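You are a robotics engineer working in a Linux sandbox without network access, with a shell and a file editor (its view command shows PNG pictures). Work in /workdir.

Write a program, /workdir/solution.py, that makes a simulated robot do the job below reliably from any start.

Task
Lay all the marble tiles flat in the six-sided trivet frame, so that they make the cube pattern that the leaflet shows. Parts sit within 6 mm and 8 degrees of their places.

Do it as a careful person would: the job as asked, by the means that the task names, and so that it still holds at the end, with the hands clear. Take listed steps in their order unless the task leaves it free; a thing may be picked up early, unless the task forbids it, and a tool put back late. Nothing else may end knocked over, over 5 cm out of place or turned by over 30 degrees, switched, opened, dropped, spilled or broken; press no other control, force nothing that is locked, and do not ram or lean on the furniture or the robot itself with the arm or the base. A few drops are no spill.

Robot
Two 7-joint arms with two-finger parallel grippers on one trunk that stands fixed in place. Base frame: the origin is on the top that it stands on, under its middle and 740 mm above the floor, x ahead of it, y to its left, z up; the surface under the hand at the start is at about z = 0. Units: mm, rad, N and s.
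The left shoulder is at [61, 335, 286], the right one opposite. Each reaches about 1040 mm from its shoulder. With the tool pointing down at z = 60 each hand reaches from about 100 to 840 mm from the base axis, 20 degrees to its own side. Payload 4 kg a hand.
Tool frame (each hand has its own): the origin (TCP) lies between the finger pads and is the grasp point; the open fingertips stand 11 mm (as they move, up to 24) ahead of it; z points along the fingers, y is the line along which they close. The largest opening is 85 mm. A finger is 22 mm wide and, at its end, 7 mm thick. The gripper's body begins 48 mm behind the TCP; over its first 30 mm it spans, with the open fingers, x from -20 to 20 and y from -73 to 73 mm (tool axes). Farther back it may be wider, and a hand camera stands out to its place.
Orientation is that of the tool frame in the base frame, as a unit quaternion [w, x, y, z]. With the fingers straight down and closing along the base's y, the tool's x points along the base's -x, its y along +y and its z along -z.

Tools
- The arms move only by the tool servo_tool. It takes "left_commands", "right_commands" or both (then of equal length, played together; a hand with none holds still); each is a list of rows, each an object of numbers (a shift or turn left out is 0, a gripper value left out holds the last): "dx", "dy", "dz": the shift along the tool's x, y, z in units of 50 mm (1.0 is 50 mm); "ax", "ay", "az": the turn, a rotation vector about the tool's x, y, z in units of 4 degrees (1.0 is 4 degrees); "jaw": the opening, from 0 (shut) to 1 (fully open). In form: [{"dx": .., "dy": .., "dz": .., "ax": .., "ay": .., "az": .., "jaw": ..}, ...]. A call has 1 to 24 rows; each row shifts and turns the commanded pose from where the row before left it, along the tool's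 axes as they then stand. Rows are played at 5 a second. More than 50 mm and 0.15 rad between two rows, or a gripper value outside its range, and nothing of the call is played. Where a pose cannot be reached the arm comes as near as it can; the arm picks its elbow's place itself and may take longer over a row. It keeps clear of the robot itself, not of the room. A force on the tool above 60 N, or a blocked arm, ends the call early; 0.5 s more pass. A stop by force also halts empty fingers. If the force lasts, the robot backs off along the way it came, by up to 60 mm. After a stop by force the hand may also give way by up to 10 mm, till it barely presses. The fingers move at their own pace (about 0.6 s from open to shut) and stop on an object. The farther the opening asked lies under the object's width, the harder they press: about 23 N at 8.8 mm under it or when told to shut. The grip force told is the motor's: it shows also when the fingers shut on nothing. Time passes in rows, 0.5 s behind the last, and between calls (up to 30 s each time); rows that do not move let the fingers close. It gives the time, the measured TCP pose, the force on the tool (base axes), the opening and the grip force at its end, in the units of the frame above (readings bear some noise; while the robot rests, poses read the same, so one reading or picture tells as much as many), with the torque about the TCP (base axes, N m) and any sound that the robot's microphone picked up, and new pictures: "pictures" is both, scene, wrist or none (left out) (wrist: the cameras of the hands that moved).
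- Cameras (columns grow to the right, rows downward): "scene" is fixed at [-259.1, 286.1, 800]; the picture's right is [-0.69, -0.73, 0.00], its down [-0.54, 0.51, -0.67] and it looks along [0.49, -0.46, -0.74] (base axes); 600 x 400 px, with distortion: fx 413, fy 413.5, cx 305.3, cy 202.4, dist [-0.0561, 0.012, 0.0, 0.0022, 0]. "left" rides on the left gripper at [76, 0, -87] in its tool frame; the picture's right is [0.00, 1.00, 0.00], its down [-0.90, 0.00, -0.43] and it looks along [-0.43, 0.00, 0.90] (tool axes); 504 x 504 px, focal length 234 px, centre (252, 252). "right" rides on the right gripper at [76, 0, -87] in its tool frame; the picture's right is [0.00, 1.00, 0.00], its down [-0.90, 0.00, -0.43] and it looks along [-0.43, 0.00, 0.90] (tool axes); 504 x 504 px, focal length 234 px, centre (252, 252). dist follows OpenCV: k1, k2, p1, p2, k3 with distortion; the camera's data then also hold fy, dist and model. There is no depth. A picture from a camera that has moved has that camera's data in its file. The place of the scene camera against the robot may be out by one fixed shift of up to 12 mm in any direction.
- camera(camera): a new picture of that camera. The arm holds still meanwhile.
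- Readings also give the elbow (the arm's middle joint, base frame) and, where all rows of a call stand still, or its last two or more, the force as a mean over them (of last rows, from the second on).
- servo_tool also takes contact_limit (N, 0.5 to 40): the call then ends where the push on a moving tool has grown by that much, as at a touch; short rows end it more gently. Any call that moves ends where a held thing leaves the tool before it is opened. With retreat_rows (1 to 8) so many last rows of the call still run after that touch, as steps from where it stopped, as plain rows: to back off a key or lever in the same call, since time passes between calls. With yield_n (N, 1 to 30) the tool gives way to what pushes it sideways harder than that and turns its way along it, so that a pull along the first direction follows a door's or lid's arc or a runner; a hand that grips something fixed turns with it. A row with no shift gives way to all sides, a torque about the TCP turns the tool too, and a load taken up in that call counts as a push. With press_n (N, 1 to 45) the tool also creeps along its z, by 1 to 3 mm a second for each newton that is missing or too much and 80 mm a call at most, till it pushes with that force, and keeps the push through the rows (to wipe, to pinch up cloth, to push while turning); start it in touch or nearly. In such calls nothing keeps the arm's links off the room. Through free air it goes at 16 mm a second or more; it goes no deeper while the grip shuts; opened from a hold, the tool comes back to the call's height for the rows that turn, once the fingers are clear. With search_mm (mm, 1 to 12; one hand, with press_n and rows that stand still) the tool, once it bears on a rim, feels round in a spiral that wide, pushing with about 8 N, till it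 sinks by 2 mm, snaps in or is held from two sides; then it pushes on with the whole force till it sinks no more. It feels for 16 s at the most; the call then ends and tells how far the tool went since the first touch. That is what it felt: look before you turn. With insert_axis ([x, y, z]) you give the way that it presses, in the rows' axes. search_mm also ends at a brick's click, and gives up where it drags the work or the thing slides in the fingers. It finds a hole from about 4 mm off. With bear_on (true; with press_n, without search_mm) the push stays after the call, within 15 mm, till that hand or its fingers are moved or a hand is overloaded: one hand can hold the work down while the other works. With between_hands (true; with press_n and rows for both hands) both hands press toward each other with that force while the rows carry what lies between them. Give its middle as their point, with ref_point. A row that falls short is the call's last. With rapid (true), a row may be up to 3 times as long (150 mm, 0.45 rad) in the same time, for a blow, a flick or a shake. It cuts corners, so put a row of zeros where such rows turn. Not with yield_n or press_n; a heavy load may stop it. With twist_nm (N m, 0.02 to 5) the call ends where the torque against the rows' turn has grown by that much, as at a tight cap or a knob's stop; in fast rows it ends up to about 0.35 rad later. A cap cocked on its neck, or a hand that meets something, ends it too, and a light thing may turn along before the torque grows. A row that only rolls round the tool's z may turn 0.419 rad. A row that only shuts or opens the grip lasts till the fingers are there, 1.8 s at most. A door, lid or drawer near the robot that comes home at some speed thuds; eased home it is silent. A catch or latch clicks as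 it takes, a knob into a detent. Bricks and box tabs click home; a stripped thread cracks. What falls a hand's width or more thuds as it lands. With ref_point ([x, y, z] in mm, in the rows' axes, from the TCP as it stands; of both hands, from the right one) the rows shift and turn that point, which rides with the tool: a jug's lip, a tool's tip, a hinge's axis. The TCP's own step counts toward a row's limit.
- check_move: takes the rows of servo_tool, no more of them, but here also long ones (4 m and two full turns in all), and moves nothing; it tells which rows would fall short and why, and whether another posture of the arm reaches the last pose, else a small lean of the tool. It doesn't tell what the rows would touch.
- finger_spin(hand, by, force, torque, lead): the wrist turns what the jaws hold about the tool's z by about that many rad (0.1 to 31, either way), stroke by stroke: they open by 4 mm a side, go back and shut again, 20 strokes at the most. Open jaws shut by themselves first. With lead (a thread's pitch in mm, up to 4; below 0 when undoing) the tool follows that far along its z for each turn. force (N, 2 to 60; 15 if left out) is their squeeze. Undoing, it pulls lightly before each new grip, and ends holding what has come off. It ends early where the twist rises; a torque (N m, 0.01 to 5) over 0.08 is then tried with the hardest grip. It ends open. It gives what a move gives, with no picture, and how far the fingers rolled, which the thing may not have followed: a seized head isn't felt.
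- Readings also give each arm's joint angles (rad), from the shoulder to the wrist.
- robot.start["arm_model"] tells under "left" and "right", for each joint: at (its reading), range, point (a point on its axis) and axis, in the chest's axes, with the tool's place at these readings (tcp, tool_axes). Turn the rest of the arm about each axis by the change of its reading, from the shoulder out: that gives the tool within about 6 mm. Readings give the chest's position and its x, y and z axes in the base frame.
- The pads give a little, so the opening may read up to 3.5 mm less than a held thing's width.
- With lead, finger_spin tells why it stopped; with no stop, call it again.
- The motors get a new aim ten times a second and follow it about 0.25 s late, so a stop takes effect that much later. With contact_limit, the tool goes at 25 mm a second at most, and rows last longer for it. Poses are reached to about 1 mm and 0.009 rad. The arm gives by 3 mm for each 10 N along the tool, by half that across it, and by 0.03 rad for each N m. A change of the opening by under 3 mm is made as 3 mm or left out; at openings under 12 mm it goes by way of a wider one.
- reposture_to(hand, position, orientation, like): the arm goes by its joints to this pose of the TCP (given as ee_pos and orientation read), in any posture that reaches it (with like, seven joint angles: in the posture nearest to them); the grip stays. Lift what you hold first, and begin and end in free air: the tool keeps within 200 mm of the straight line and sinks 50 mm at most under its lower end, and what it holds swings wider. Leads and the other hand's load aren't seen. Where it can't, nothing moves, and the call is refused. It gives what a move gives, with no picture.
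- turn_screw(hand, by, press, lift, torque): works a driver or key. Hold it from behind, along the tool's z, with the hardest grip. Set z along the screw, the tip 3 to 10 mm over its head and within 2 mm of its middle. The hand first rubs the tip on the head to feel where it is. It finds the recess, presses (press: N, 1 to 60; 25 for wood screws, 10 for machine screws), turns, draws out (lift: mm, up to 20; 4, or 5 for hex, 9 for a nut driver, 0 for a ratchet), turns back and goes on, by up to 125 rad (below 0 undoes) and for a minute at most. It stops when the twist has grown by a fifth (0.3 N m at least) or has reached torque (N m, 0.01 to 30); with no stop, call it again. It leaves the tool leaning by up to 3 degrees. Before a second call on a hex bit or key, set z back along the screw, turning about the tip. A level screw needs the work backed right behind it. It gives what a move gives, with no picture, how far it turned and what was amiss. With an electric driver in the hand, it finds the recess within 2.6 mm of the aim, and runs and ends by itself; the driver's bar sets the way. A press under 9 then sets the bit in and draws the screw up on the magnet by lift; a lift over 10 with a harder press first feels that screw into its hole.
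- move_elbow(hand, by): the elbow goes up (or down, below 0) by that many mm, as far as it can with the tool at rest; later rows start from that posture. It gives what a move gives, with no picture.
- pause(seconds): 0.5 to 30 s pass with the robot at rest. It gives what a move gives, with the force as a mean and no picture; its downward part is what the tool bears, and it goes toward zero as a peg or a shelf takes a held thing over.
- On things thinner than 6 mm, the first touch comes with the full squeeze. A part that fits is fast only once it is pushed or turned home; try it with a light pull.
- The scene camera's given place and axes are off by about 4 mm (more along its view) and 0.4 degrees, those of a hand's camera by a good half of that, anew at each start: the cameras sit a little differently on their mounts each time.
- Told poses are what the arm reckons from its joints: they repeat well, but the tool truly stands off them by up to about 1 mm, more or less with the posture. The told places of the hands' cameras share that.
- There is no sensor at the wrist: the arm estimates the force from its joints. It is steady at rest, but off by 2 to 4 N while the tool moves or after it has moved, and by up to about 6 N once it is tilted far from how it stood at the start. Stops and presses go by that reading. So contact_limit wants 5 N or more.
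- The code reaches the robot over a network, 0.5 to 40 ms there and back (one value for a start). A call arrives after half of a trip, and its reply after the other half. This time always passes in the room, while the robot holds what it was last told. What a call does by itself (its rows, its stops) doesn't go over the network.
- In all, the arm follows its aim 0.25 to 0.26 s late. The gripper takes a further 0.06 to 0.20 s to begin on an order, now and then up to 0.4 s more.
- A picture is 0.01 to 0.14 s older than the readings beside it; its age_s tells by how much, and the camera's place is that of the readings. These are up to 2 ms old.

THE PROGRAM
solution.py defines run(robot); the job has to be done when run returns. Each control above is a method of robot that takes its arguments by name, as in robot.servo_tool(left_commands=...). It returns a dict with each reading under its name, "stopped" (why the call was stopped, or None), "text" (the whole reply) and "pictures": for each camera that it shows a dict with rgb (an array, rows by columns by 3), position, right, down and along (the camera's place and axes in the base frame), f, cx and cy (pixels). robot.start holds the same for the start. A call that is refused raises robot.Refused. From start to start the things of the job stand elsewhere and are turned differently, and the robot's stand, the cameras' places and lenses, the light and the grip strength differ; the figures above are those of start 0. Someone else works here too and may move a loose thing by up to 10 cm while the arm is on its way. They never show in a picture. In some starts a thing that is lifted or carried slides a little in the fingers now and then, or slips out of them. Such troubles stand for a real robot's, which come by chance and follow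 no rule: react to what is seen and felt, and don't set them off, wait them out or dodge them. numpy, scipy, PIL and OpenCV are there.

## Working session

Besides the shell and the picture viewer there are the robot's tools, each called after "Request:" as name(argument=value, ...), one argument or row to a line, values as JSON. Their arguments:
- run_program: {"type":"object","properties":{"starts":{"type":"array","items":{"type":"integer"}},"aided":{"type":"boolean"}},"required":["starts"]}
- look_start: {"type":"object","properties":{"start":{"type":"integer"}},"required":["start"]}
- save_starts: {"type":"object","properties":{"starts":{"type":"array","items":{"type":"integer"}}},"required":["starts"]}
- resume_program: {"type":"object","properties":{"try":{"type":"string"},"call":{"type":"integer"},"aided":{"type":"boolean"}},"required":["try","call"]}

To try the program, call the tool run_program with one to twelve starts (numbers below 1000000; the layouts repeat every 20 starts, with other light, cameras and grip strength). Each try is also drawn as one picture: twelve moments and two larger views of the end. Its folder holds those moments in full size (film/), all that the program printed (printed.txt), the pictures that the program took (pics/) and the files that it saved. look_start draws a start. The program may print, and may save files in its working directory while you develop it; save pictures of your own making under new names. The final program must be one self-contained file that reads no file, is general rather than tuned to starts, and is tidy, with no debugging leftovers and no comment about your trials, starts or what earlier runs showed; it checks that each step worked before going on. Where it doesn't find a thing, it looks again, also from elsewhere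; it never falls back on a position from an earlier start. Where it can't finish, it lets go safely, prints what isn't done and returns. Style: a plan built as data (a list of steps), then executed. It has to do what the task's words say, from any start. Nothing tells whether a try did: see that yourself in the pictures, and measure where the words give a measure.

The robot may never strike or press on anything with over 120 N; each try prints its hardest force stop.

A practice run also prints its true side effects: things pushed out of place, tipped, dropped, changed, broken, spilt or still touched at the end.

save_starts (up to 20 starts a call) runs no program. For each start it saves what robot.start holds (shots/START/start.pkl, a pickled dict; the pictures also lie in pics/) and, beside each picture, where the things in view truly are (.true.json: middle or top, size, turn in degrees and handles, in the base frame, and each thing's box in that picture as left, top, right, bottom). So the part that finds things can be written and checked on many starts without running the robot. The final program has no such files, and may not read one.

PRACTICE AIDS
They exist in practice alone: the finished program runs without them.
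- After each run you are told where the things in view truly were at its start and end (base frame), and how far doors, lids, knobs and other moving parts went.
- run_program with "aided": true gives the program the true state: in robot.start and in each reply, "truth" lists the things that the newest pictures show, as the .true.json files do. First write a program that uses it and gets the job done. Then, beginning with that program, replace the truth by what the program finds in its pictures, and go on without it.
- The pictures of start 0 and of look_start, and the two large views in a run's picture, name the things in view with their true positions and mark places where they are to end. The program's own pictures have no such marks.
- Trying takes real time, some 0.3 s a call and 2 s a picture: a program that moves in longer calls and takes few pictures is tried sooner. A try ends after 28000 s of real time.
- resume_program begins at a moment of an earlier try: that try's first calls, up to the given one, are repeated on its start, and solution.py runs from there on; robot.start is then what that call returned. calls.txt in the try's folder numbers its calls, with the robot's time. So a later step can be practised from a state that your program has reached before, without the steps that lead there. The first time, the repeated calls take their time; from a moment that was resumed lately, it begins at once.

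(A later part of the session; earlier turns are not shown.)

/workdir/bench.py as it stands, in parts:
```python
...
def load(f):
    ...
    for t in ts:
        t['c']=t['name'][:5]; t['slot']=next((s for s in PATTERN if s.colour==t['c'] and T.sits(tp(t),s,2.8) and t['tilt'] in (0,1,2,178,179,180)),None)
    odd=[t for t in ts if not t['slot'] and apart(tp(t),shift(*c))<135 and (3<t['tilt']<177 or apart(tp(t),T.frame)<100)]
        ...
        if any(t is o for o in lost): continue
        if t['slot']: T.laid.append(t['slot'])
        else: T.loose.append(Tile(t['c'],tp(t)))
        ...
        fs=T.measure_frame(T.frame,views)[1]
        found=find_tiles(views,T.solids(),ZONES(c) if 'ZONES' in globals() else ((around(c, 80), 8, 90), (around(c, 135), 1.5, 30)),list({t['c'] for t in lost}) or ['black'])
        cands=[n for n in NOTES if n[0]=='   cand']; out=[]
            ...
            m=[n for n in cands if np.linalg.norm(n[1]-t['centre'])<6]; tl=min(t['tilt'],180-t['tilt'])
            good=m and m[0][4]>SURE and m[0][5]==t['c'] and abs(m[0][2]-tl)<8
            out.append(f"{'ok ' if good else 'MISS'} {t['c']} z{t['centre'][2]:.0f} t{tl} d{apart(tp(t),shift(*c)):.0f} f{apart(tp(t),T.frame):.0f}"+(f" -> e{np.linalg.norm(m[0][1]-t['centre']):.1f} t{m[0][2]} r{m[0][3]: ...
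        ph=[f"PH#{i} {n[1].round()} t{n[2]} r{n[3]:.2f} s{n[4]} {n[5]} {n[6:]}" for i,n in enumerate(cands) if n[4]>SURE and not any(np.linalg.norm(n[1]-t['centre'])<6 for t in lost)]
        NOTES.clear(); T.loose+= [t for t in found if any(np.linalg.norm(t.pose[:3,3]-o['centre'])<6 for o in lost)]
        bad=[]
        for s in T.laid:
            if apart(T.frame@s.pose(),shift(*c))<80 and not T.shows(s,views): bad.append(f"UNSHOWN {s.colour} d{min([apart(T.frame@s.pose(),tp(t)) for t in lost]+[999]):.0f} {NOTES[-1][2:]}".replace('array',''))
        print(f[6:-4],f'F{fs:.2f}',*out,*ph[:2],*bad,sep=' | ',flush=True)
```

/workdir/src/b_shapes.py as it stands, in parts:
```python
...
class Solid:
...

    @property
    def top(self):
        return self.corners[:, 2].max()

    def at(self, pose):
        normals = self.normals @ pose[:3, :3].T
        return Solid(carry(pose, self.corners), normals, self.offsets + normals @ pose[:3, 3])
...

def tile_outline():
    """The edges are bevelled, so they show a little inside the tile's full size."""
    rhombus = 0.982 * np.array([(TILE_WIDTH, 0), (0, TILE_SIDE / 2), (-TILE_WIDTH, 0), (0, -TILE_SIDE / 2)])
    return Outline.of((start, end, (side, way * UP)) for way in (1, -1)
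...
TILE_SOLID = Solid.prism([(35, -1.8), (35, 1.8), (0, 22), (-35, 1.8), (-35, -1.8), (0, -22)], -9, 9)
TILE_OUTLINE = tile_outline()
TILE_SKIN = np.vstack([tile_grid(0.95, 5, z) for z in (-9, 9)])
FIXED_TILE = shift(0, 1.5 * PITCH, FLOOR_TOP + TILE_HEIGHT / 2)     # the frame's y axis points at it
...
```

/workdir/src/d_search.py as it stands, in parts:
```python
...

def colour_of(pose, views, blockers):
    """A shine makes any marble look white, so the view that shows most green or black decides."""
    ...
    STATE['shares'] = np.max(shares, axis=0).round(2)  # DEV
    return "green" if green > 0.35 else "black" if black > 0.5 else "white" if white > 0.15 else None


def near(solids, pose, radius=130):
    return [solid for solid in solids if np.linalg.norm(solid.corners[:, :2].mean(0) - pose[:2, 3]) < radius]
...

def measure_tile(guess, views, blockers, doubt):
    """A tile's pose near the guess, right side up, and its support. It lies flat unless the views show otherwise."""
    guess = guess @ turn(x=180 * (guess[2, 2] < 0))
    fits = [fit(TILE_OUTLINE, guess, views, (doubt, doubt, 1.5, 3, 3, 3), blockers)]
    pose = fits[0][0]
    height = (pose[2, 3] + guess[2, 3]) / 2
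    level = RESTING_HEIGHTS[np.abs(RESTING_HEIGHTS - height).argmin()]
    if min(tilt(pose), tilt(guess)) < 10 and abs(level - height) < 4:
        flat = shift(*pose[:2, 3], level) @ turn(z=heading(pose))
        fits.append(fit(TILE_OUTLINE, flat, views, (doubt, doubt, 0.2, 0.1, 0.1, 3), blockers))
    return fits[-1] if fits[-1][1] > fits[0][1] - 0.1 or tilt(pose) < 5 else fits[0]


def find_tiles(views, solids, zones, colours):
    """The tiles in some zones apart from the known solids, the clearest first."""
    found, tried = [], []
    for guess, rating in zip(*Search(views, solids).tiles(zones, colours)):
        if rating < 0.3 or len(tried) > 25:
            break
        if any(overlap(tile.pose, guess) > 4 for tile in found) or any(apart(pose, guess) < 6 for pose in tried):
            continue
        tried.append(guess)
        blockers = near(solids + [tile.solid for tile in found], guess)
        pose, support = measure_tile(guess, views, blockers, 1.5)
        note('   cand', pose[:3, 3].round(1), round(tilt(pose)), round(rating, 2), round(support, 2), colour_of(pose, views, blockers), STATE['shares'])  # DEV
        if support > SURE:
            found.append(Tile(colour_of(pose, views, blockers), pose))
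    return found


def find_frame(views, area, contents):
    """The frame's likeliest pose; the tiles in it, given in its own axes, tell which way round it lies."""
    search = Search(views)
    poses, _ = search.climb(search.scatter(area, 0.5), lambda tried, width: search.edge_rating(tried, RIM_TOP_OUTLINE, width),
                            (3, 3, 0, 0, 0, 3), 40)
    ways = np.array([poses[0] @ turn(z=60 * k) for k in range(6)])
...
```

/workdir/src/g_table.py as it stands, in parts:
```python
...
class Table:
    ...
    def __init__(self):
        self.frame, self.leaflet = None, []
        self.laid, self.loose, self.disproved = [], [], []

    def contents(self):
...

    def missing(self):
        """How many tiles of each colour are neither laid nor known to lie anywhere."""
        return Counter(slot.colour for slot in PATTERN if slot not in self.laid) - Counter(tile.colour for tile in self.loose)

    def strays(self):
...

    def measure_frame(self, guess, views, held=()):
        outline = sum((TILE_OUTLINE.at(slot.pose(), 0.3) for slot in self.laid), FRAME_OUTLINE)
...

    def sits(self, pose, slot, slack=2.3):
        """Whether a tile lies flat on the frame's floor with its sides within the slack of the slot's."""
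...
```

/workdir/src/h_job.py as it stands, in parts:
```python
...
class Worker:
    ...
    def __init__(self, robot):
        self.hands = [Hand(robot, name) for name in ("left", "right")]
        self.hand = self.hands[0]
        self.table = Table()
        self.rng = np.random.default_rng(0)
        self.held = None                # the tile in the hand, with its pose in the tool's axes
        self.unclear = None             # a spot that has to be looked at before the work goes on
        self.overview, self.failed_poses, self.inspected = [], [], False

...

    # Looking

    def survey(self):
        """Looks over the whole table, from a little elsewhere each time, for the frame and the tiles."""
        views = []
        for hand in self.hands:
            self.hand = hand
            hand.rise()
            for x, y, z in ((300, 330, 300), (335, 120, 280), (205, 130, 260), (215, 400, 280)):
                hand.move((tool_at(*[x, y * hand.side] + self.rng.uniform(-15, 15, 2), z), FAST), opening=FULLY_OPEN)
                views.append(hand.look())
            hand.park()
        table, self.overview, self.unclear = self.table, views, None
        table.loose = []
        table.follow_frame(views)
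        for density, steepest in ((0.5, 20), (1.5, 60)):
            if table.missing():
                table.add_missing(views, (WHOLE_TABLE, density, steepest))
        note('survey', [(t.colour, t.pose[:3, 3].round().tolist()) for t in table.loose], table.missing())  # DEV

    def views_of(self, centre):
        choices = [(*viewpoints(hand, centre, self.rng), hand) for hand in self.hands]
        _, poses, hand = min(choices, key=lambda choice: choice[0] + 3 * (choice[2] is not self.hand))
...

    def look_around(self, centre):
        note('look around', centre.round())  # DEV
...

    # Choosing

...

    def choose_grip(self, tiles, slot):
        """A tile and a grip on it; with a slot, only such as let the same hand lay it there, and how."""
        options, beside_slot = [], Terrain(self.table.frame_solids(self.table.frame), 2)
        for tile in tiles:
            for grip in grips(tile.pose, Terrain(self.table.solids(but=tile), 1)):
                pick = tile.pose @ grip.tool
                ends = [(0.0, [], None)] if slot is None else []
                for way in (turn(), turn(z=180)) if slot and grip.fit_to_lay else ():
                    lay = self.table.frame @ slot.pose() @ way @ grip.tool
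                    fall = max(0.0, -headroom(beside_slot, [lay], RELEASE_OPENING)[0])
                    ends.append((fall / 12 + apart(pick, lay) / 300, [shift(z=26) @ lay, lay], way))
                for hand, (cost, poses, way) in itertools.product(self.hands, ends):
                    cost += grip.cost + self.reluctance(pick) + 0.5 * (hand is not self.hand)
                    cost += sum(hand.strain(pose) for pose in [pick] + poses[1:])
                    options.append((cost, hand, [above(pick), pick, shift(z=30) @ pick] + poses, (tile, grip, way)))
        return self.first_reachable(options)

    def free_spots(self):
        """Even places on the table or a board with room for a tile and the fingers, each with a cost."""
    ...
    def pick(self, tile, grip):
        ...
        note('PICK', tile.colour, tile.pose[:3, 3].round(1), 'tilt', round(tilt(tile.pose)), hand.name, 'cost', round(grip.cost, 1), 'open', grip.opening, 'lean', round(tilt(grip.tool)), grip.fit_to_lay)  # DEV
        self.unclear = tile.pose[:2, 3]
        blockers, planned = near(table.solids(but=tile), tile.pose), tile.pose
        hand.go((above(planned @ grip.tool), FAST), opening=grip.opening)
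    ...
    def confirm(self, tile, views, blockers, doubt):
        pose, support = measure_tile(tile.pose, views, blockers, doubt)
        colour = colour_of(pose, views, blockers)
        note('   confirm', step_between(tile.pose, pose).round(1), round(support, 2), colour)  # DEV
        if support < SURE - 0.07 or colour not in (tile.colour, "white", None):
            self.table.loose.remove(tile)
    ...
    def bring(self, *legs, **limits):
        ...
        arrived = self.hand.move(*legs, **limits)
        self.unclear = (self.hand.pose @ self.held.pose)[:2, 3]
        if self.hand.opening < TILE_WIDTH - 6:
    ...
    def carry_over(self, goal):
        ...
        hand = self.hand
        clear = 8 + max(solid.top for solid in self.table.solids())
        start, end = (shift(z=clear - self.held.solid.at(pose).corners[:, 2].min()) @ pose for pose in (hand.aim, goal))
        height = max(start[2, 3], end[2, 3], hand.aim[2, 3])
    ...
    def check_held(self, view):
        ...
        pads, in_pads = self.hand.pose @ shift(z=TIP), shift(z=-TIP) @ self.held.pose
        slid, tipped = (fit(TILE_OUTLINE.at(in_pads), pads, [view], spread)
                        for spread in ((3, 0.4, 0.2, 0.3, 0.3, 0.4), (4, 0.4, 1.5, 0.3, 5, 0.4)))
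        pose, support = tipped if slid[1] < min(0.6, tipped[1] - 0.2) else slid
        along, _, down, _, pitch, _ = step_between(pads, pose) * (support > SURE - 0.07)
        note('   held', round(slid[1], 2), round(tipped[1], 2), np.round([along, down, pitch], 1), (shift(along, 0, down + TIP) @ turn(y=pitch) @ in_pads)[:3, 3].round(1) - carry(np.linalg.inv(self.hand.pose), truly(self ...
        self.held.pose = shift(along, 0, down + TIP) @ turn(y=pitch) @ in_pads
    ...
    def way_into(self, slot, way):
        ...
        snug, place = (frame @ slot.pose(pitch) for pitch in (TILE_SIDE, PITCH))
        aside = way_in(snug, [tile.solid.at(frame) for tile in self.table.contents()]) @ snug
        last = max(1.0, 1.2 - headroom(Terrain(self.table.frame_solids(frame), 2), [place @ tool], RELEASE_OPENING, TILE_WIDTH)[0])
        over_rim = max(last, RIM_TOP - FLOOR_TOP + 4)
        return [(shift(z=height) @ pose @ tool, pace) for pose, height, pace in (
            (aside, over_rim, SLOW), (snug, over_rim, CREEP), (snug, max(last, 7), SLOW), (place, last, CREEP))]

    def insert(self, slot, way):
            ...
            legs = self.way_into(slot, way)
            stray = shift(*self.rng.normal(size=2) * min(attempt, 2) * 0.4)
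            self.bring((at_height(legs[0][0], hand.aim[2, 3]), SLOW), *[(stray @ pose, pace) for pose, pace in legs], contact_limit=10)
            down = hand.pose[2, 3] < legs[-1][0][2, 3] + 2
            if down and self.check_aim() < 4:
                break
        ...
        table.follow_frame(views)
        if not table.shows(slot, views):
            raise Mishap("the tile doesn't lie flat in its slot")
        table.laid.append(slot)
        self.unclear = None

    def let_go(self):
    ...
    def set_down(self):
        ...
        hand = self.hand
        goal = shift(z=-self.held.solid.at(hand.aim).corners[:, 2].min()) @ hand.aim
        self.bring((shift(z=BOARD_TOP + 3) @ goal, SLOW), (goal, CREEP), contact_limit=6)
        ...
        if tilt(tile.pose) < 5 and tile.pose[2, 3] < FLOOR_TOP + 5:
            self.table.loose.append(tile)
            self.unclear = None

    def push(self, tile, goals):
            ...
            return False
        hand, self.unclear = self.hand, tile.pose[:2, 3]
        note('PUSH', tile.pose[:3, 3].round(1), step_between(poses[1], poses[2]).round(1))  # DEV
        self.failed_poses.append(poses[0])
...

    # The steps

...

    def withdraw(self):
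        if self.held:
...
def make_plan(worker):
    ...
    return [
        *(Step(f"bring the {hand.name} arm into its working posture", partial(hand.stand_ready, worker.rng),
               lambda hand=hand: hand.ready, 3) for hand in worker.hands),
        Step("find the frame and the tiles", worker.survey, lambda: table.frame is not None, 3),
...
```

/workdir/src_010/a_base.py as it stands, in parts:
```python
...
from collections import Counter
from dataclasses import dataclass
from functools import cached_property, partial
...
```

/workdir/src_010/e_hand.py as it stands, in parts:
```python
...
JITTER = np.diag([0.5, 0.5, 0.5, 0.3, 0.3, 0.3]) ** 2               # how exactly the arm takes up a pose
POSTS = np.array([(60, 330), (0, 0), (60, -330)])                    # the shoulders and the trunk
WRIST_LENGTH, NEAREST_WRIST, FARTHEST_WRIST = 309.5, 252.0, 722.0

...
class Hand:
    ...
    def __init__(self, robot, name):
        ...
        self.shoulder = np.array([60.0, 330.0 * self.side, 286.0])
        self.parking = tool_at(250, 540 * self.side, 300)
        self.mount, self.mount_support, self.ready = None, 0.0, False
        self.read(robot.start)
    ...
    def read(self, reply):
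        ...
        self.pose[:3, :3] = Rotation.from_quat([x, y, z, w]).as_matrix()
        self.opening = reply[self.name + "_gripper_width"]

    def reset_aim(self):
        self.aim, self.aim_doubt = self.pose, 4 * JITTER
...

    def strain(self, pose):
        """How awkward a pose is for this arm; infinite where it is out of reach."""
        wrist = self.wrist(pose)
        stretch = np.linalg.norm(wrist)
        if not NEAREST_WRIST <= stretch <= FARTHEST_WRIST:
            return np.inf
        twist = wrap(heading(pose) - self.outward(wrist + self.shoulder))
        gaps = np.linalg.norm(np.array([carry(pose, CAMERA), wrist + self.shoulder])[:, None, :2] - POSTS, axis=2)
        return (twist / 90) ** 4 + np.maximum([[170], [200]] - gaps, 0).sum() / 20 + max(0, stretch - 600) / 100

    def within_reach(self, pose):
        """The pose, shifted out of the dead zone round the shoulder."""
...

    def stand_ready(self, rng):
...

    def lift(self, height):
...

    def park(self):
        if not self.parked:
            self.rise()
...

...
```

View /workdir/pics/m1.png

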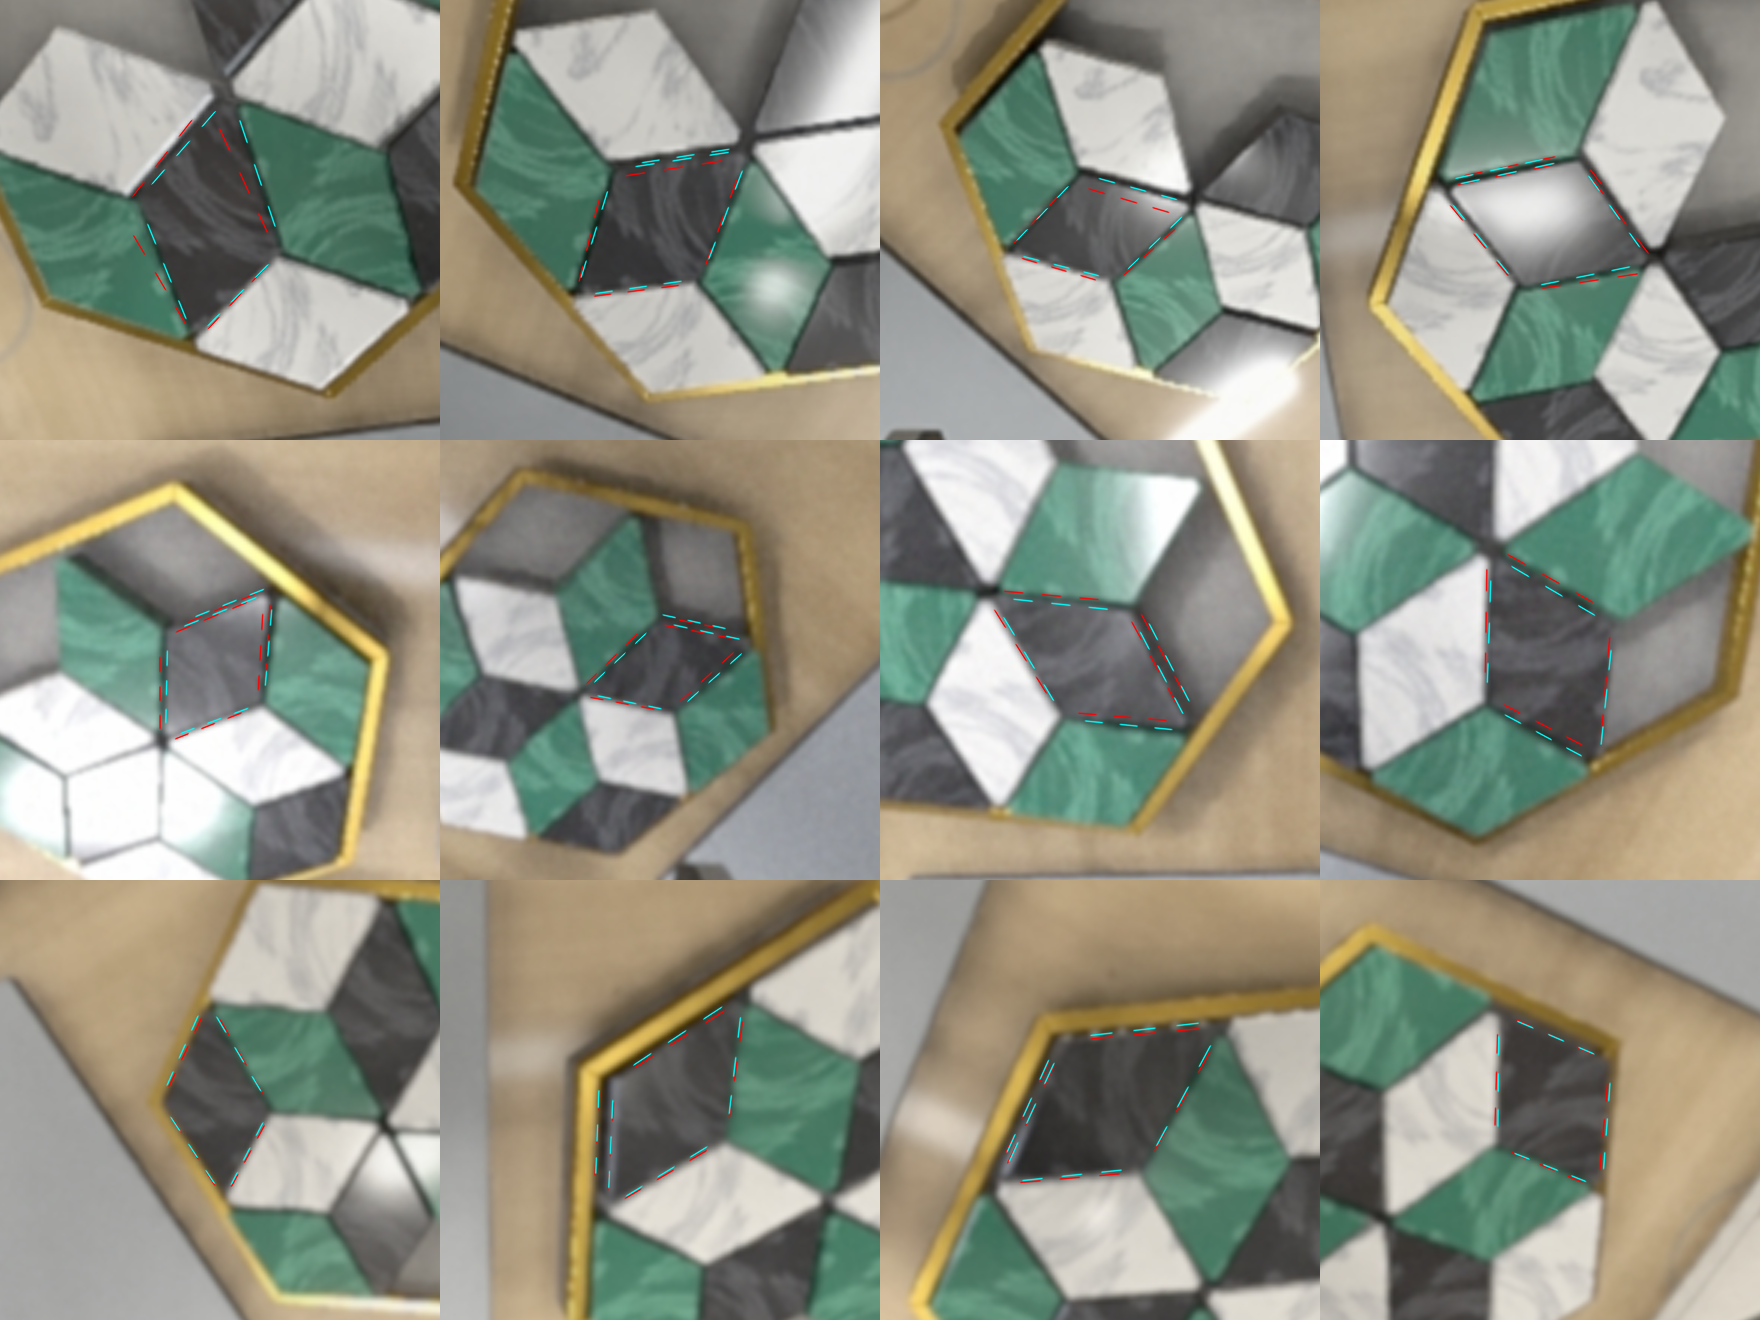

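```bash
cd /workdir && cat > e2.py <<'E'
from ed import *
rep('''def tile_outline():
    """The edges are bevelled, so they show a little inside the tile's full size."""
    rhombus = 0.982 * np.array''','''def tile_outline(scale):
    rhombus = scale * np.array''')
rep('''TILE_OUTLINE = tile_outline()
''','''TILE_OUTLINE = tile_outline(0.982)      # the bevelled edges show a little inside the full size
SLOT_OUTLINE = tile_outline(1.04)       # a dark tile merges with the joints round it
''')
between('def measure_tile','def find_frame','''def measure_tile(guess, views, blockers, doubt):
    """A tile's pose near the guess, right side up, and its support. It lies flat unless the views show otherwise."""
    guess = guess @ turn(x=180 * (guess[2, 2] < 0))
    pose, support = fit(TILE_OUTLINE, guess, views, (doubt, doubt, 1.5, 3, 3, 3), blockers)
    heights = [(pose[2, 3] + guess[2, 3]) / 2] * bool(min(tilt(pose), tilt(guess)) < 10)
    heights += [TILE_SOLID.at(pose).bottom + TILE_HEIGHT / 2] * bool(len(views) > 1 and tilt(pose) < 22)
    flats = []
    for level in {min(RESTING_HEIGHTS, key=lambda level: abs(level - height)) for height in heights}:
        if np.abs(np.subtract(heights, level)).min() < 4:
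            flat = shift(*pose[:2, 3], level) @ turn(z=heading(pose))
            outlines = [TILE_OUTLINE, SLOT_OUTLINE] if level == FIXED_TILE[2, 3] else [TILE_OUTLINE]
            flats += [fit(outline, flat, views, (doubt, doubt, 0.2, 0.1, 0.1, 3), blockers) for outline in outlines]
    flat = max(flats, key=lambda found: found[1], default=(pose, support))
    return flat if flat[1] > support - 0.1 or tilt(pose) < 5 else (pose, support)


def find_tiles(views, solids, zones, colours, least):
    """The tiles in some zones apart from the known solids, the clearest first; least is how clear they have to be."""
    found, tried = {}, []
    for guess, rating in zip(*Search(views, solids).tiles(zones, colours)):
        if rating < 0.28 or len(tried) > 25:
            break
        if any(overlap(tile.pose, guess) > 4 for tile in found) or sum(apart(pose, guess) < 6 for pose in tried) > 1:
            continue
        tried.append(guess)
        blockers = near(solids + [tile.solid for tile in found], guess)
        pose, support = measure_tile(guess, views, blockers, 1.5)
        colour = colour_of(pose, views, blockers)
        note('   cand', pose[:3, 3].round(1), round(tilt(pose)), round(rating, 2), round(support, 2), colour, STATE['shares'])  # DEV
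        if colour and support > max(SURE, least - rating):
            found[Tile(colour, pose)] = rating + support
    return sorted(found, key=found.get, reverse=True)


''')
rep('''return "green" if green > 0.35 else "black" if black > 0.5 else "white" if white > 0.15 else None''',
    '''return "green" if green > 0.5 else "black" if black > 0.75 else "white" if white > 0.3 > black else None''')
rep('''    def at(self, pose):
        normals =''','''    @property
    def bottom(self):
        return self.corners[:, 2].min()

    def at(self, pose):
        normals =''')
rep('self.held.solid.at(pose).corners[:, 2].min()','self.held.solid.at(pose).bottom')
rep('self.held.solid.at(hand.aim).corners[:, 2].min()','self.held.solid.at(hand.aim).bottom')
rep('''        self.frame, self.leaflet = None, []
        self.laid, self.loose, self.disproved = [], [], []
''','''        self.frame, self.leaflet, self.loose = None, [], []
        self.laid = {}                  # the filled slots, each with its tile's pose in the frame's axes
        self.disproved = []             # where a closer look has shown no tile
        self.vain_searches = 0
''')
between('    def sits(self','ZZZ' and None,'''    def sits(self, pose, slot, slack=4.5):
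        """Whether a tile lies flat on the frame's floor, within the slack of the slot."""
        x, y, z, *turned = np.abs(step_between(facing(self.frame @ slot.pose(), pose), pose))
        return np.hypot(x, y) < slack and z < 4 and tilt(pose) < 6 and turned[2] < 1.4 * slack

    def check_slot(self, slot, views):
        """Counts the slot as filled if the views show a tile of the right colour lying flat in it."""
        place = self.frame @ slot.pose()
        self.laid.pop(slot, None)
        blockers = near(self.solids(), place)
        pose, support = measure_tile(place, views, blockers, 1.5)
        note('   shows', slot, step_between(place, pose).round(1), round(support, 2), colour_of(pose, views, blockers), STATE['shares'])  # DEV
        if support > SURE and self.sits(pose, slot) and may_be(slot.colour, pose, views, blockers):
            self.laid[slot] = np.linalg.inv(self.frame) @ pose

    def add_missing(self, views, *zones):
        """Searches for the missing tiles; the longer that is in vain, the fainter a sign of one is followed up."""
        if not self.missing():
            return
        for tile in find_tiles(views, self.solids(), zones, list(self.missing()), 1.03 - 0.03 * self.vain_searches):
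            if self.missing()[tile.colour] and sum(apart(tile.pose, pose) < 10 for pose in self.disproved) < 2:
                homes = [slot for slot in self.open_slots(tile.colour) if self.sits(tile.pose, slot)]
                self.laid.update({slot: np.linalg.inv(self.frame) @ tile.pose for slot in homes})
                self.loose += [] if homes else [tile]
        self.vain_searches = self.vain_searches + 1 if self.missing() else 0

    def take_stock(self, views, centre):
        """Finds the missing tiles round a point, and checks that the known ones there haven't moved."""
        zones = (around(centre, 120 if self.vain_searches else 80), 8, 90), (around(centre, 135), 1.5, 30)
        self.add_missing(views, *zones)
        missing, laid = self.missing(), dict(self.laid)
        for slot in laid:
            if apart(self.frame @ slot.pose(), shift(*centre)) < 80:
                self.check_slot(slot, views)
        for tile in [tile for tile in self.loose if apart(tile.pose, shift(*centre)) < 80]:
            tile.pose, support = measure_tile(tile.pose, views, near(self.solids(but=tile), tile.pose), 2)
            if support < SURE:
                self.loose.remove(tile)
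        if self.missing() != missing:
            self.add_missing(views, *zones)
        for slot in laid.keys() - self.laid.keys():
            if self.missing()[slot.colour] and self.hidden(self.frame @ slot.pose()):
                self.laid[slot] = laid[slot]

    def hidden(self, place):
        """Whether a loose tile lies over the place without being in it."""
        return (any(apart(tile.pose, place) < 50 and tile.solid.top > LAID_TOP + 3 for tile in self.loose)
                and all(overlap(place, tile.pose) < 4 for tile in self.loose))
''')
rep('''    def missing(self):
        """How many tiles of each colour are neither laid nor known to lie anywhere."""
        return Counter(slot.colour for slot in PATTERN if slot not in self.laid) - Counter(tile.colour for tile in self.loose)
''','''    def open_slots(self, colour):
        return [slot for slot in PATTERN if slot.colour == colour and slot not in self.laid]

    def missing(self):
        """How many tiles of each colour are neither laid nor known to lie anywhere."""
        return Counter({colour: len(self.open_slots(colour)) for colour in COLOURS}) - Counter(tile.colour for tile in self.loose)
''')
rep('''def near(solids''','''def may_be(colour, pose, views, blockers):
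    """Whether the views bear out a tile's colour; a single one can only rule it out."""
    return colour_of(pose, views, blockers) in ([colour] if len(views) > 1 else [colour, "white", None])


def near(solids''')
# hand
rep('''        self.parking = tool_at(250, 540 * self.side, 300)
''','''        self.parking = tool_at(260, 550 * self.side, 190)
        self.rng = np.random.default_rng(0)
''')
rep('''        self.opening = reply[self.name + "_gripper_width"]
''','''        self.opening = reply[self.name + "_gripper_width"]
        self.elbow_swing = abs(reply[self.name + "_joint angles"][2])
''')
between('    def strain(self','    def within_reach','''    def strain(self, pose):
        """How awkward a pose is for this arm; infinite where it is out of reach or leans into the robot or the room."""
        wrist, stretch = self.wrist(pose) + self.shoulder, np.linalg.norm(self.wrist(pose))
        gaps = np.linalg.norm(np.array([carry(pose, CAMERA), wrist])[:, None, :2] - POSTS * [1, self.side], axis=2)
        if not NEAREST_WRIST <= stretch <= FARTHEST_WRIST or gaps[1, 1:].min() < 120 or wrist[0] > max(480, pose[0, 3] + 10):
            return np.inf
        crowding = np.maximum([[170], [200]] - gaps, 0).sum() + max(0, 340 - np.linalg.norm(wrist - HEAD)) / 2
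        return (wrap(heading(pose) - self.outward(wrist)) / 90) ** 4 + crowding / 20 + max(0, stretch - 600) / 100

''')
rep('''POSTS = np.array([(60, 330), (0, 0), (60, -330)])                    # the shoulders and the trunk
''','''POSTS = np.array([(60, 330), (0, 0), (60, -330)])                   # the left shoulder, the trunk and the right shoulder
HEAD = np.array([0.0, 0.0, 420.0])
''')
between('    def stand_ready','    def lift(','''    def stand_ready(self):
        """Takes up the posture, elbow on top, in which all headings toward the table are in the last joint's range."""
        self.rise()
        x, y = self.pose[:2, 3]
        self.move((tool_at(np.clip(x, 280, 400), y, 300, heading(self.pose)), FAST))
        position = [300, 330 * self.side, 320] + self.rng.uniform(-15, 15, 3)
        self.read(self.robot.reposture_to(hand=self.name, position=position.tolist(), orientation=[0, 1, 0, 0], like=READY_JOINTS))
        self.reset_aim()
        self.ready = np.linalg.norm(self.pose[:3, 3] - position) < 10

    def straighten(self):
        """The elbow wanders sideways over many moves, which narrows the reach."""
        if self.elbow_swing > 1.0:
            with suppress(self.robot.Refused):
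                self.stand_ready()

''')
rep('from dataclasses','from contextlib import suppress\nfrom dataclasses')
between('    def park(self)','    def look(self)','''    def park(self):
        if self.parked:
            return
        self.rise()
        if not self.move((self.parking, FAST), opening=FULLY_OPEN) or self.elbow_swing > 0.5:
            with suppress(self.robot.Refused):
                self.stand_ready()
            self.go((self.parking, FAST))

''')
rep('partial(hand.stand_ready, worker.rng),\n               lambda','hand.stand_ready,\n               lambda')
# job
between('    def survey(self)','    def views_of','''    def survey(self):
        """Looks over the whole table, from a little elsewhere each time, for the frame, the leaflet and the tiles."""
        table, views = self.table, []
        for hand in sorted(self.hands, key=lambda hand: hand is not self.hand):
            self.use(hand).rise()
            for x, y, z in ((300, 330, 300), (335, 120, 280), (205, 130, 260), (215, 400, 280)):
                hand.move((tool_at(*[x, y * hand.side] + self.rng.uniform(-15, 15, 2), z), FAST), opening=FULLY_OPEN)
                views.append(hand.look())
        self.overview = views
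        table.leaflet = find_leaflet(views) or table.leaflet
        table.follow_frame(views)
        table.add_missing(views, (WHOLE_TABLE, 0.5, 20))
        table.add_missing(views, (WHOLE_TABLE, 1.5, 90))
        note('survey', [(t.colour, t.pose[:3, 3].round().tolist()) for t in table.loose], table.missing())  # DEV

''')
rep('viewpoints(hand, centre, self.rng), hand)','viewpoints(hand, centre, Terrain(self.table.leaflet, 30), self.rng), hand)')
rep('def viewpoints(hand, centre, rng, count=4):','def viewpoints(hand, centre, terrain, rng, count=4):')
rep('if 170 < position[0] < max(centre[0], 320):','if 170 < position[0] < max(centre[0], 320) and headroom(terrain, [pose], FULLY_OPEN)[0] > 20:')
between('    def look_around','    # Choosing','''    def look_around(self):
        """Looks from several sides at the spot where the hand was last at work."""
        table, centre = self.table, self.spot
        note('look around', centre.round())  # DEV
        views = self.views_of(centre)
        if apart(table.frame, shift(*centre)) < 150:
            table.align(views)
            try:
                table.follow_frame(views)
            except Mishap:
                self.survey()
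            table.align(views)
        table.take_stock(views, centre)
        self.unclear = False
        note('stock', len(self.table.laid), [(t.colour, t.pose[:3, 3].round().tolist()) for t in self.table.loose if apart(t.pose, shift(*centre)) < 150], self.table.missing())  # DEV

    def catch_up(self):
        """After a mishap: gets the hand free, and finds out where everything is now."""
        if self.held:
            spot = self.spot
            self.put_down()
            self.work_at(self.spot if self.unclear else spot)
        if self.unclear:
            self.look_around()
        for look in (self.look_around, self.survey):
            if self.table.missing():
                look()

''')
rep('''        self.unclear = None             # a spot that has to be looked at before the work goes on
''','''        self.spot = np.array([280.0, 0.0])
        self.unclear = False            # whether that spot has to be looked at before the work goes on
''')
rep('''    # Looking
''','''    def work_at(self, spot):
        self.spot, self.unclear = spot, True

    # Looking
''')
between('    def choose_grip','    def free_spots','''    def choose_grip(self, tiles, slot):
        """A tile, a grip on it and which way round it goes into the slot; None for that if it has to be set down first."""
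        table, picks, lays = self.table, [], []
        for tile in tiles:
            for grip, hand in itertools.product(grips(tile.pose, Terrain(table.solids(but=tile), 1)), self.hands):
                pose = tile.pose @ grip.tool
                cost = grip.cost + hand.strain(pose) + self.reluctance(pose) + 0.5 * (hand is not self.hand)
                picks.append((cost, hand, [above(pose), pose, shift(z=30) @ pose], (tile, grip, None)))
        easiest, beside_slot = min((pick[0] for pick in picks), default=0), Terrain(table.frame_solids(table.frame) + table.leaflet, 2)
        for (cost, hand, poses, (tile, grip, _)), way in itertools.product(picks, (turn(), turn(z=180))):
            if grip.fit_to_lay and tile.colour == slot.colour and cost < easiest + 6:
                pose = table.frame @ slot.pose() @ way @ grip.tool
                fall = max(0.0, -headroom(beside_slot, [pose], RELEASE_OPENING)[0])
                cost += hand.strain(pose) + apart(poses[1], pose) / 300 + (fall / 12 if fall < 8 else np.inf)
                lays.append((cost, hand, poses + [shift(z=26) @ pose, pose], (tile, grip, way)))
        return self.first_reachable(lays) or self.first_reachable(picks)

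''')
rep('''        self.unclear = tile.pose[:2, 3]
        blockers''','''        self.work_at(tile.pose[:2, 3])
        blockers''')
rep('''        colour = colour_of(pose, views, blockers)
        note('   confirm', step_between(tile.pose, pose).round(1), round(support, 2), colour)  # DEV
        if support < SURE - 0.07 or colour not in (tile.colour, "white", None):''','''        note('   confirm', step_between(tile.pose, pose).round(1), round(support, 2), colour_of(pose, views, blockers))  # DEV
        if support < SURE - 0.07 or not may_be(tile.colour, pose, views, blockers):''')
rep('self.unclear = (self.hand.pose @ self.held.pose)[:2, 3]','self.work_at((self.hand.pose @ self.held.pose)[:2, 3])')
rep('clear = 8 + max(solid.top for solid in self.table.solids())','clear = 8 + max([LAID_TOP] + [tile.solid.top for tile in self.table.loose])')
between('        slid, tipped = (fit','        along, _, down, _, pitch, _ = step_between(pads','''        fits = [fit(TILE_OUTLINE.at(in_pads), pads, [view], (4, 0.4, down, 0.3, pitch, 0.4))
                for down, pitch in ((0.2, 0.3), (1.5, 0.3), (1.5, 5))]
        enough = max(support for _, support in fits) - 0.12
        pose, support = next(found for found in fits if found[1] > min(enough, 0.68))
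''')
rep("note('   held', round(slid[1], 2), round(tipped[1], 2),","note('   held', np.round([f[1] for f in fits], 2),")
rep('min(attempt, 2) * 0.4)','attempt * 0.4)')
rep('''            down = hand.pose[2, 3] < legs[-1][0][2, 3] + 2
            if down and''','''            down = hand.pose[2, 3] < legs[-1][0][2, 3] + 2 or self.held.solid.at(hand.pose).bottom < RIM_TOP - 3
            if down and''')
rep('''        if not table.shows(slot, views):
            raise Mishap("the tile doesn't lie flat in its slot")
        table.laid.append(slot)
        self.unclear = None
''','''        table.check_slot(slot, views)
        if slot not in table.laid:
            raise Mishap("the tile doesn't lie flat in its slot")
        self.unclear = False
''')
rep('''            self.table.loose.append(tile)
            self.unclear = None''','''            self.table.loose.append(tile)
            self.unclear = False''')
rep('''        hand, self.unclear = self.hand, tile.pose[:2, 3]
''','''        hand = self.hand
        self.work_at(tile.pose[:2, 3])
''')
between('    # The steps','    def withdraw','''    def push_home(self, tile):
        """Pushes a tile that lies on the frame's floor near a slot of its colour there, at once or along one of its sides."""
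        goals = []
        for slot in self.table.open_slots(tile.colour):
            if self.table.sits(tile.pose, slot, 25):
                home = facing(self.table.frame @ slot.pose(), tile.pose)
                sides = toward(np.array([30, -30]))
                offsets = (sides * np.linalg.solve(sides, step_between(home, tile.pose)[:2])).T
                goals += [home] + [home @ shift(*offset) for offset in sorted(offsets, key=np.linalg.norm)]
        return self.push(tile, [goal for goal in goals if apart(goal, tile.pose) > 1.5])

    def make_room(self, slot):
        """Pushes back a laid tile that juts into the way to the slot; tells whether it has."""
        table = self.table
        for other, pose in list(table.laid.items()):
            if overlap(table.entry(slot), table.frame @ pose) > 0.8 and self.nudges[other] < 2:
                self.nudges[other] += 1
                del table.laid[other]
                table.loose.append(Tile(other.colour, table.frame @ pose))
                if self.push_home(table.loose[-1]):
                    return True
                table.loose.pop()
                table.laid[other] = pose
        return False

    # The steps

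    def fill(self, slot):
        """One go at a slot: lays a tile there, or does what has to be done first."""
        self.catch_up()
        table, self.inspected = self.table, False
        if slot in table.laid:
            return
        note('FILL', slot)  # DEV
        self.hand.rise()
        self.hand.straighten()
        strays = table.strays()[:1]
        if self.push_home(*strays) if strays else self.make_room(slot):
            return
        tiles = strays or [tile for tile in table.loose if tile.colour == slot.colour]
        if not tiles:
            raise Mishap(f"no {slot.colour} tile is seen")
        choice = self.choose_grip(tiles, slot)
        if choice:
            tile, grip, way = choice
            self.pick(tile, grip)
            return self.put_down() if way is None else self.insert(slot, way)
        if not self.push(tiles[0], [shift(*18 * toward(angle)) @ tiles[0].pose for angle in self.rng.permutation(range(0, 360, 15))]):
            self.work_at(tiles[0].pose[:2, 3])
            raise Mishap(f"no {tiles[0].colour} tile can be gripped")

    def inspect(self):
        self.work_at(self.table.frame[:2, 3])
        self.catch_up()
        self.inspected = True

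''')
rep('self.overview, self.failed_poses, self.inspected = [], [], False','self.overview, self.failed_poses, self.nudges, self.inspected = [], [], Counter(), False')
rep('''        aside = way_in(snug, [tile.solid.at(frame) for tile in self.table.contents()]) @ snug
''','')
rep('(aside, over_rim, SLOW)','(self.table.entry(slot), over_rim, SLOW)')
between('def way_in(','def viewpoints','')
rep('''    def measure_frame(self''','''    def entry(self, slot):
        """Where a tile comes down for the slot: a little aside, as far from the laid tiles as can be."""
        place, neighbours = self.frame @ slot.pose(TILE_SIDE), [tile.solid.at(self.frame) for tile in self.contents()]
        poses = [place] + [shift(*5 * toward(angle)) @ place for angle in range(0, 360, 30)]
        return min(poses, key=lambda pose: sum(np.exp(-solid.distance(carry(pose, tile_grid(0.93, 7, 0))).min()) for solid in neighbours))

    def measure_frame(self''')
E
python e2.py && ./mk.sh && python - <<'E'
s=open('/workdir/bench.py').read()
s=s.replace("T.sits(tp(t),s,2.8)","T.sits(tp(t),s)").replace("T.laid.append(t['slot'])","T.laid[t['slot']]=t['slot'].pose()").replace("or ['black'])","or ['black'],0.95)")
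s=s.replace("for s in T.laid:","for s in list(T.laid):").replace("not T.shows(s,views):","(T.check_slot(s,views) or s not in T.laid):")
s=s.replace("good=m and m[0][4]>SURE","good=m and m[0][4]+m[0][3]>1.03").replace("if n[4]>SURE and not any","if n[4]>SURE and n[3]+n[4]>0.94 and n[5] and not any")
open('/workdir/bench.py','w').write(s)
E
cat > rb.sh <<'E'
export OMP_NUM_THREADS=1 OPENBLAS_NUM_THREADS=1; (timeout 570 python bench.py 0 $1 > pics/b0.txt 2>&1 & timeout 570 python bench.py 1 $1 > pics/b1.txt 2>&1; wait); sort pics/b[01].txt | wc -l;  sort pics/b[01].txt | grep -E "MISS|PH|UNSH|rror" | sed 's/np.float64//g; s/array//g; s/  */ /g' | cut -c1-250
E
sh rb.sh
```

```text
90
010_start3_020 | F0.72 | MISS black z41 t0 d8 f22 -> e1.0 t0 r0.34 s0.65 black(([0.05, 0. , 0.96]),) | UNSHOWN green d18 (([ 1.3, -1.6, 0.2, -0. , -0. , -0.1]), (0.94), None, ([0., 0., 0.]))
010_start3_024 | F0.74 | MISS black z41 t0 d8 f22 -> e0.9 t0 r0.34 s0.69 black(([0. , 0. , 0.93]),) | UNSHOWN green d18 (([ 1.4, -1.6, 0.1, 0. , -0. , -0.2]), (0.87), None, ([0., 0., 0.]))
010_start3_058 | F0.73 | ok white z17 t0 d31 f191 -> e0.8 t0 r0.57 s0.76 white | PH#1 [319. 212. 23.] t0 r0.40 s0.6 white (([1., 0., 0.]),)
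010_start3_093 | F0.79 | ok green z15 t17 d26 f109 -> e0.8 t16 r0.59 s0.79 green | UNSHOWN black d79 (([ 1.7, -1.4, 0.1, -0. , 0. , -0.6]), (0.76), None, ([0.64, 0. , 0.64]))
010_start3_120 | F0.74 | ok black z19 t90 d34 f111 -> e1.1 t90 r0.44 s0.75 black | PH#1 [268. 17. 23.] t0 r0.37 s0.72 black (([0. , 0. , 0.77]),)
010_start3_143 | F0.79 | ok black z19 t90 d52 f124 -> e0.6 t88 r0.44 s0.74 black | PH#1 [237. 3. 41.] t0 r0.39 s0.57 black (([0. , 0.29, 0.9 ]),)
010_start3_178 | F0.74 | MISS black z19 t90 d125 f124
010_start4_048 | F0.74 | ok white z41 t0 d8 f56 -> e0.8 t0 r0.60 s0.75 white | UNSHOWN black d20 (([ 2.8, 0.4, -0. , 0. , -0. , -1.2]), (0.74), None, ([0., 0., 0.]))
010_start4_052 | F0.72 | ok white z41 t0 d8 f56 -> e0.9 t0 r0.59 s0.79 white | PH#2 [369. 210. 33.] t0 r0.37 s0.6 white (([0.96, 0. , 0. ]),)
010_start4_236 | F0.77 | ok green z19 t90 d16 f105 -> e0.6 t88 r0.40 s0.71 green | PH#2 [271. -2. 33.] t0 r0.39 s0.56 green (([0.13, 1. , 0. ]),)
010_start4_421 | F0.72 | MISS green z19 t90 d105 f105
010_start6_064 | F0.75 | ok white z41 t0 d13 f54 -> e0.6 t0 r0.61 s0.72 white | UNSHOWN white d15 (([ 1. , -0.4, 0.1, 0. , 0. , -1.3]), (0.77), None, ([0., 0., 0.]))
010_start6_068 | F0.76 | ok white z41 t0 d13 f54 -> e0.5 t0 r0.62 s0.79 white | UNSHOWN white d15 (([ 0.9, -0.6, 0.1, -0. , -0. , -0.7]), (0.82), None, ([0., 0., 0.]))
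010_start7_049 | F0.75 | ok white z41 t0 d8 f76 -> e0.2 t0 r0.57 s0.83 white | UNSHOWN black d13 (([-1. , -1.8, 0.1, 0. , 0. , 2.5]), (0.83), None, ([0., 0., 0.]))
```

```bash
cd /workdir && cat > t15.py <<'E'
__name__='x'
exec(open('bench.py').read())
R=[]
for f in sorted(glob.glob('cases/*.pkl')):
    T,views,c,lost=load(f)
    for t in lost:
        if t['slot']: T.laid[t['slot']]=t['slot'].pose()
    others=[tp(t) for t in lost if not t['slot']]
    for s in PATTERN:
        P=T.frame@s.pose()
        if apart(P,shift(*c))>135 or any(apart(P,o)<60 for o in others) or (s in T.laid and s.colour!='black'): continue
        bl=[so for so in near(T.solids(),P) if so.distance(P[:3,3])>0]; pts=carry(P,tile_grid(.75,6,4.5)); V=[]
        for v in views:
            sh=v.clear[v.pixels(pts)]&~np.any([so.hides(pts,v.eye) for so in bl],axis=0)
            if sh.mean()>.5:
                b=v.image[v.pixels(pts[sh])][:,1]/np.percentile(v.image[...,1][v.clear],55)
                V.append((*np.percentile(b,[15,50,80]),v.colour_map[v.pixels(pts[sh])][:,2].mean()))
        if V: R.append((f[6:-4],s in T.laid,apart(P,shift(*c)),np.array(V)))
np.set_printoptions(precision=2)
for laid in (0,1):
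    A=[r for r in R if r[1]==laid and (not laid or r[2]<80)]; print(laid,len(A))
    for i in range(3): print(' min',i,np.percentile([r[3][:,i].min() for r in A],[0,1,5,50,95,99,100]))
    print(' share',np.percentile([r[3][:,3].max() for r in A],[0,1,5,50,95,99,100]),np.percentile([r[3][:,3].mean() for r in A],[0,1,5,50,95,99,100]))
    for r in sorted(A,key=lambda r:r[3][:,3].max()*(1 if laid else -1))[:7]: print('  ',r[0],round(r[2]),r[3].tolist().__repr__()[:0],*r[3])
E
python t15.py
```

```text
0 266
 min 0 [0.17 0.21 0.28 0.44 0.87 0.95 1.  ]
 min 1 [0.41 0.46 0.53 0.7  0.92 1.01 1.05]
 min 2 [0.51 0.57 0.6  0.77 1.   1.07 1.1 ]
 share [0.   0.   0.   0.2  0.48 0.6  0.77] [0.   0.   0.   0.1  0.33 0.4  0.46]
   010_start3_120 116  [0.21 0.44 0.51 0.77] [0.38 0.59 0.74 0.34] [0.37 0.64 0.7  0.29] [0.37 0.54 0.61 0.42]
   010_start4_421 41  [0.52 0.64 0.7  0.13] [0.23 0.41 0.58 0.67] [0.39 0.56 0.64 0.38] [0.56 0.72 0.78 0.11]
   010_start4_421 70  [0.31 0.47 0.59 0.62] [0.41 0.59 0.68 0.35] [0.51 0.61 0.68 0.2 ] [0.43 0.64 0.73 0.23]
   010_start4_259 82  [0.51 0.68 0.76 0.18] [0.26 0.65 0.72 0.31] [0.52 0.82 0.89 0.1 ] [0.31 0.49 0.56 0.59]
   010_start7_141 133  [0.42 0.6  0.68 0.25] [0.36 0.46 0.71 0.46] [0.38 0.65 0.72 0.25] [0.42 0.49 0.55 0.57]
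   010_start4_293 78  [0.29 0.49 0.61 0.55] [0.44 0.55 0.66 0.38] [0.49 0.67 0.74 0.2 ] [0.42 0.63 0.7  0.29]
   010_start4_176 116  [0.35 0.61 0.77 0.35] [0.21 0.5  0.59 0.54] [0.47 0.66 0.8  0.26] [0.44 0.55 0.65 0.37]
1 87
 min 0 [0.12 0.14 0.17 0.22 0.29 0.31 0.31]
 min 1 [0.15 0.19 0.21 0.27 0.36 0.37 0.38]
 min 2 [0.19 0.24 0.27 0.34 0.44 0.45 0.45]
 share [0.9  0.91 0.93 1.   1.   1.   1.  ] [0.33 0.45 0.57 0.84 0.99 1.   1.  ]
   010_start3_093 72  [0.78 1.35 1.69 0.02] [0.28 0.34 0.44 0.9 ] [0.32 0.45 0.51 0.69]
   009_start3_072 39  [0.41 0.55 0.69 0.38] [0.32 0.38 0.44 0.91] [0.27 0.48 0.75 0.54] [0.68 1.28 1.81 0.05]
   009_start3_108 39  [0.43 0.61 0.95 0.29] [0.31 0.37 0.44 0.91] [0.27 0.53 0.83 0.46] [0.39 0.52 0.71 0.46]
   009_start8_089 39  [0.31 0.37 0.45 0.92] [1.33 1.5  1.51 0.  ] [0.29 0.41 0.84 0.66] [0.34 0.42 0.48 0.79]
   010_start3_098 79  [0.6  0.96 1.54 0.06] [0.77 1.32 1.74 0.  ] [0.31 0.36 0.45 0.93]
   009_start3_015 61  [0.43 0.71 1.45 0.28] [0.44 0.57 0.9  0.34] [0.3  0.35 0.44 0.93] [0.34 0.45 0.55 0.73]
   010_start3_178 39  [0.7  1.37 1.8  0.04] [0.3  0.35 0.42 0.95] [0.34 0.42 0.55 0.71] [0.34 0.48 0.63 0.58]
```

```bash
cd /workdir && cat > e3.py <<'E'
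from ed import *
rep('def colour_of(pose, views, blockers):','def colour_of(pose, views, blockers, dark_enough=0.82):')
rep('black > 0.75 else','black > dark_enough else')
rep('return colour_of(pose, views, blockers) in (','return colour_of(pose, views, blockers, 0.55) in (')
E
python e3.py; cat > t16.py <<'E'
exec(open('dev.py').read())
import sys,os
NOTES=[]
def note(*a): NOTES.append(a)
for run in sorted(sum((glob.glob(f'runs/{a}*') for a in sys.argv[1:]),[])):
    if not os.path.exists(run+'/log.pkl'): continue
    log=loadlog(run)[:8]; views=[l['view']() for l in log]; T=Table(); NOTES.clear(); t0=time.time()
    tr={(t['name'],tuple(t['centre'])):t for l in log for t in l['truth']}.values()
    T.leaflet=find_leaflet(views); T.follow_frame(views); T.add_missing(views,(WHOLE_TABLE,.5,20))
    L=[shift(*t['centre'][:2])@turn(z=wrap(t['yaw']+90,180))@shift(-96.5) for t in tr if 'leaflet' in t['name']][0]
    C=[(min(np.linalg.norm(n[1]-t['centre']) for t in tr if 'marble' in t['name'])<6,n) for n in NOTES if n[0]=='   cand']
    print(run,'leaf',(NOTES[0][1]-L[:2,3]).round(),NOTES[0][3],'missing',dict(T.missing()),'least',np.sort([n[3]+n[4] for g,n in C if g])[:3],'shares',np.sort([n[6].max() if n[5]!='black' else n[6][2] for g,n in C if g])[:2],'ph',[(n[1].round().tolist(),round(float(n[3]+n[4]),2),n[5]) for g,n in C if not g and n[3]+n[4]>.85],round(time.time()-t0),flush=True)
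    del log
E
export OMP_NUM_THREADS=1 OPENBLAS_NUM_THREADS=1; python t16.py 009 006_start1 007_start11 & python t16.py 010; wait
```

```text
runs/006_start11 leaf [ 2. -0.] 0.88 missing {} least [1.15 1.15 1.17] shares [1. 1.] ph [] 16
runs/010_start2 leaf [0. 1.] 0.74 missing {} least [1.19 1.27 1.28] shares [1. 1.] ph [([530.0, 49.0, 54.0], 0.86, 'white'), ([521.0, 192.0, 54.0], 0.96, 'white')] 16
runs/006_start14 leaf [0. 0.] 0.82 missing {} least [1.19 1.24 1.31] shares [0.8  0.99] ph [([303.0, 70.0, 41.0], 0.94, 'white'), ([301.0, 71.0, 35.0], 0.94, 'white')] 16
runs/010_start3 leaf [-1.  0.] 0.73 missing {} least [1.21 1.25 1.31] shares [0.98 0.99] ph [] 15
runs/006_start18 leaf [2. 1.] 0.85 missing {} least [1.23 1.28 1.38] shares [0.99 1.  ] ph [] 16
runs/010_start4 leaf [-2.  1.] 0.82 missing {} least [1.17 1.19 1.23] shares [0.98 0.99] ph [] 15
runs/007_start11 leaf [ 2. -0.] 0.91 missing {} least [1.16 1.19 1.27] shares [0.99 0.99] ph [] 16
runs/010_start5 leaf [-1.  0.] 0.78 missing {} least [1.27 1.31 1.34] shares [0.96 0.99] ph [] 15
runs/009_start0 leaf [-1.  1.] 0.76 missing {} least [1.14 1.24 1.28] shares [0.99 1.  ] ph [] 16
runs/010_start6 leaf [-1. -0.] 0.92 missing {} least [1.31 1.37 1.38] shares [0.97 0.98] ph [] 16
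runs/009_start1 leaf [ 1. -0.] 0.73 missing {} least [1.25 1.28 1.28] shares [0.97 0.98] ph [] 16
runs/010_start7 leaf [ 1. -1.] 0.61 missing {} least [1.11 1.25 1.26] shares [0.98 0.99] ph [] 16
runs/009_start3 leaf [0. 0.] 0.73 missing {} least [1.24 1.29 1.3 ] shares [0.99 0.99] ph [] 15
runs/009_start8 leaf [1. 2.] 0.91 missing {} least [1.34 1.36 1.37] shares [0.95 0.98] ph [] 16
```

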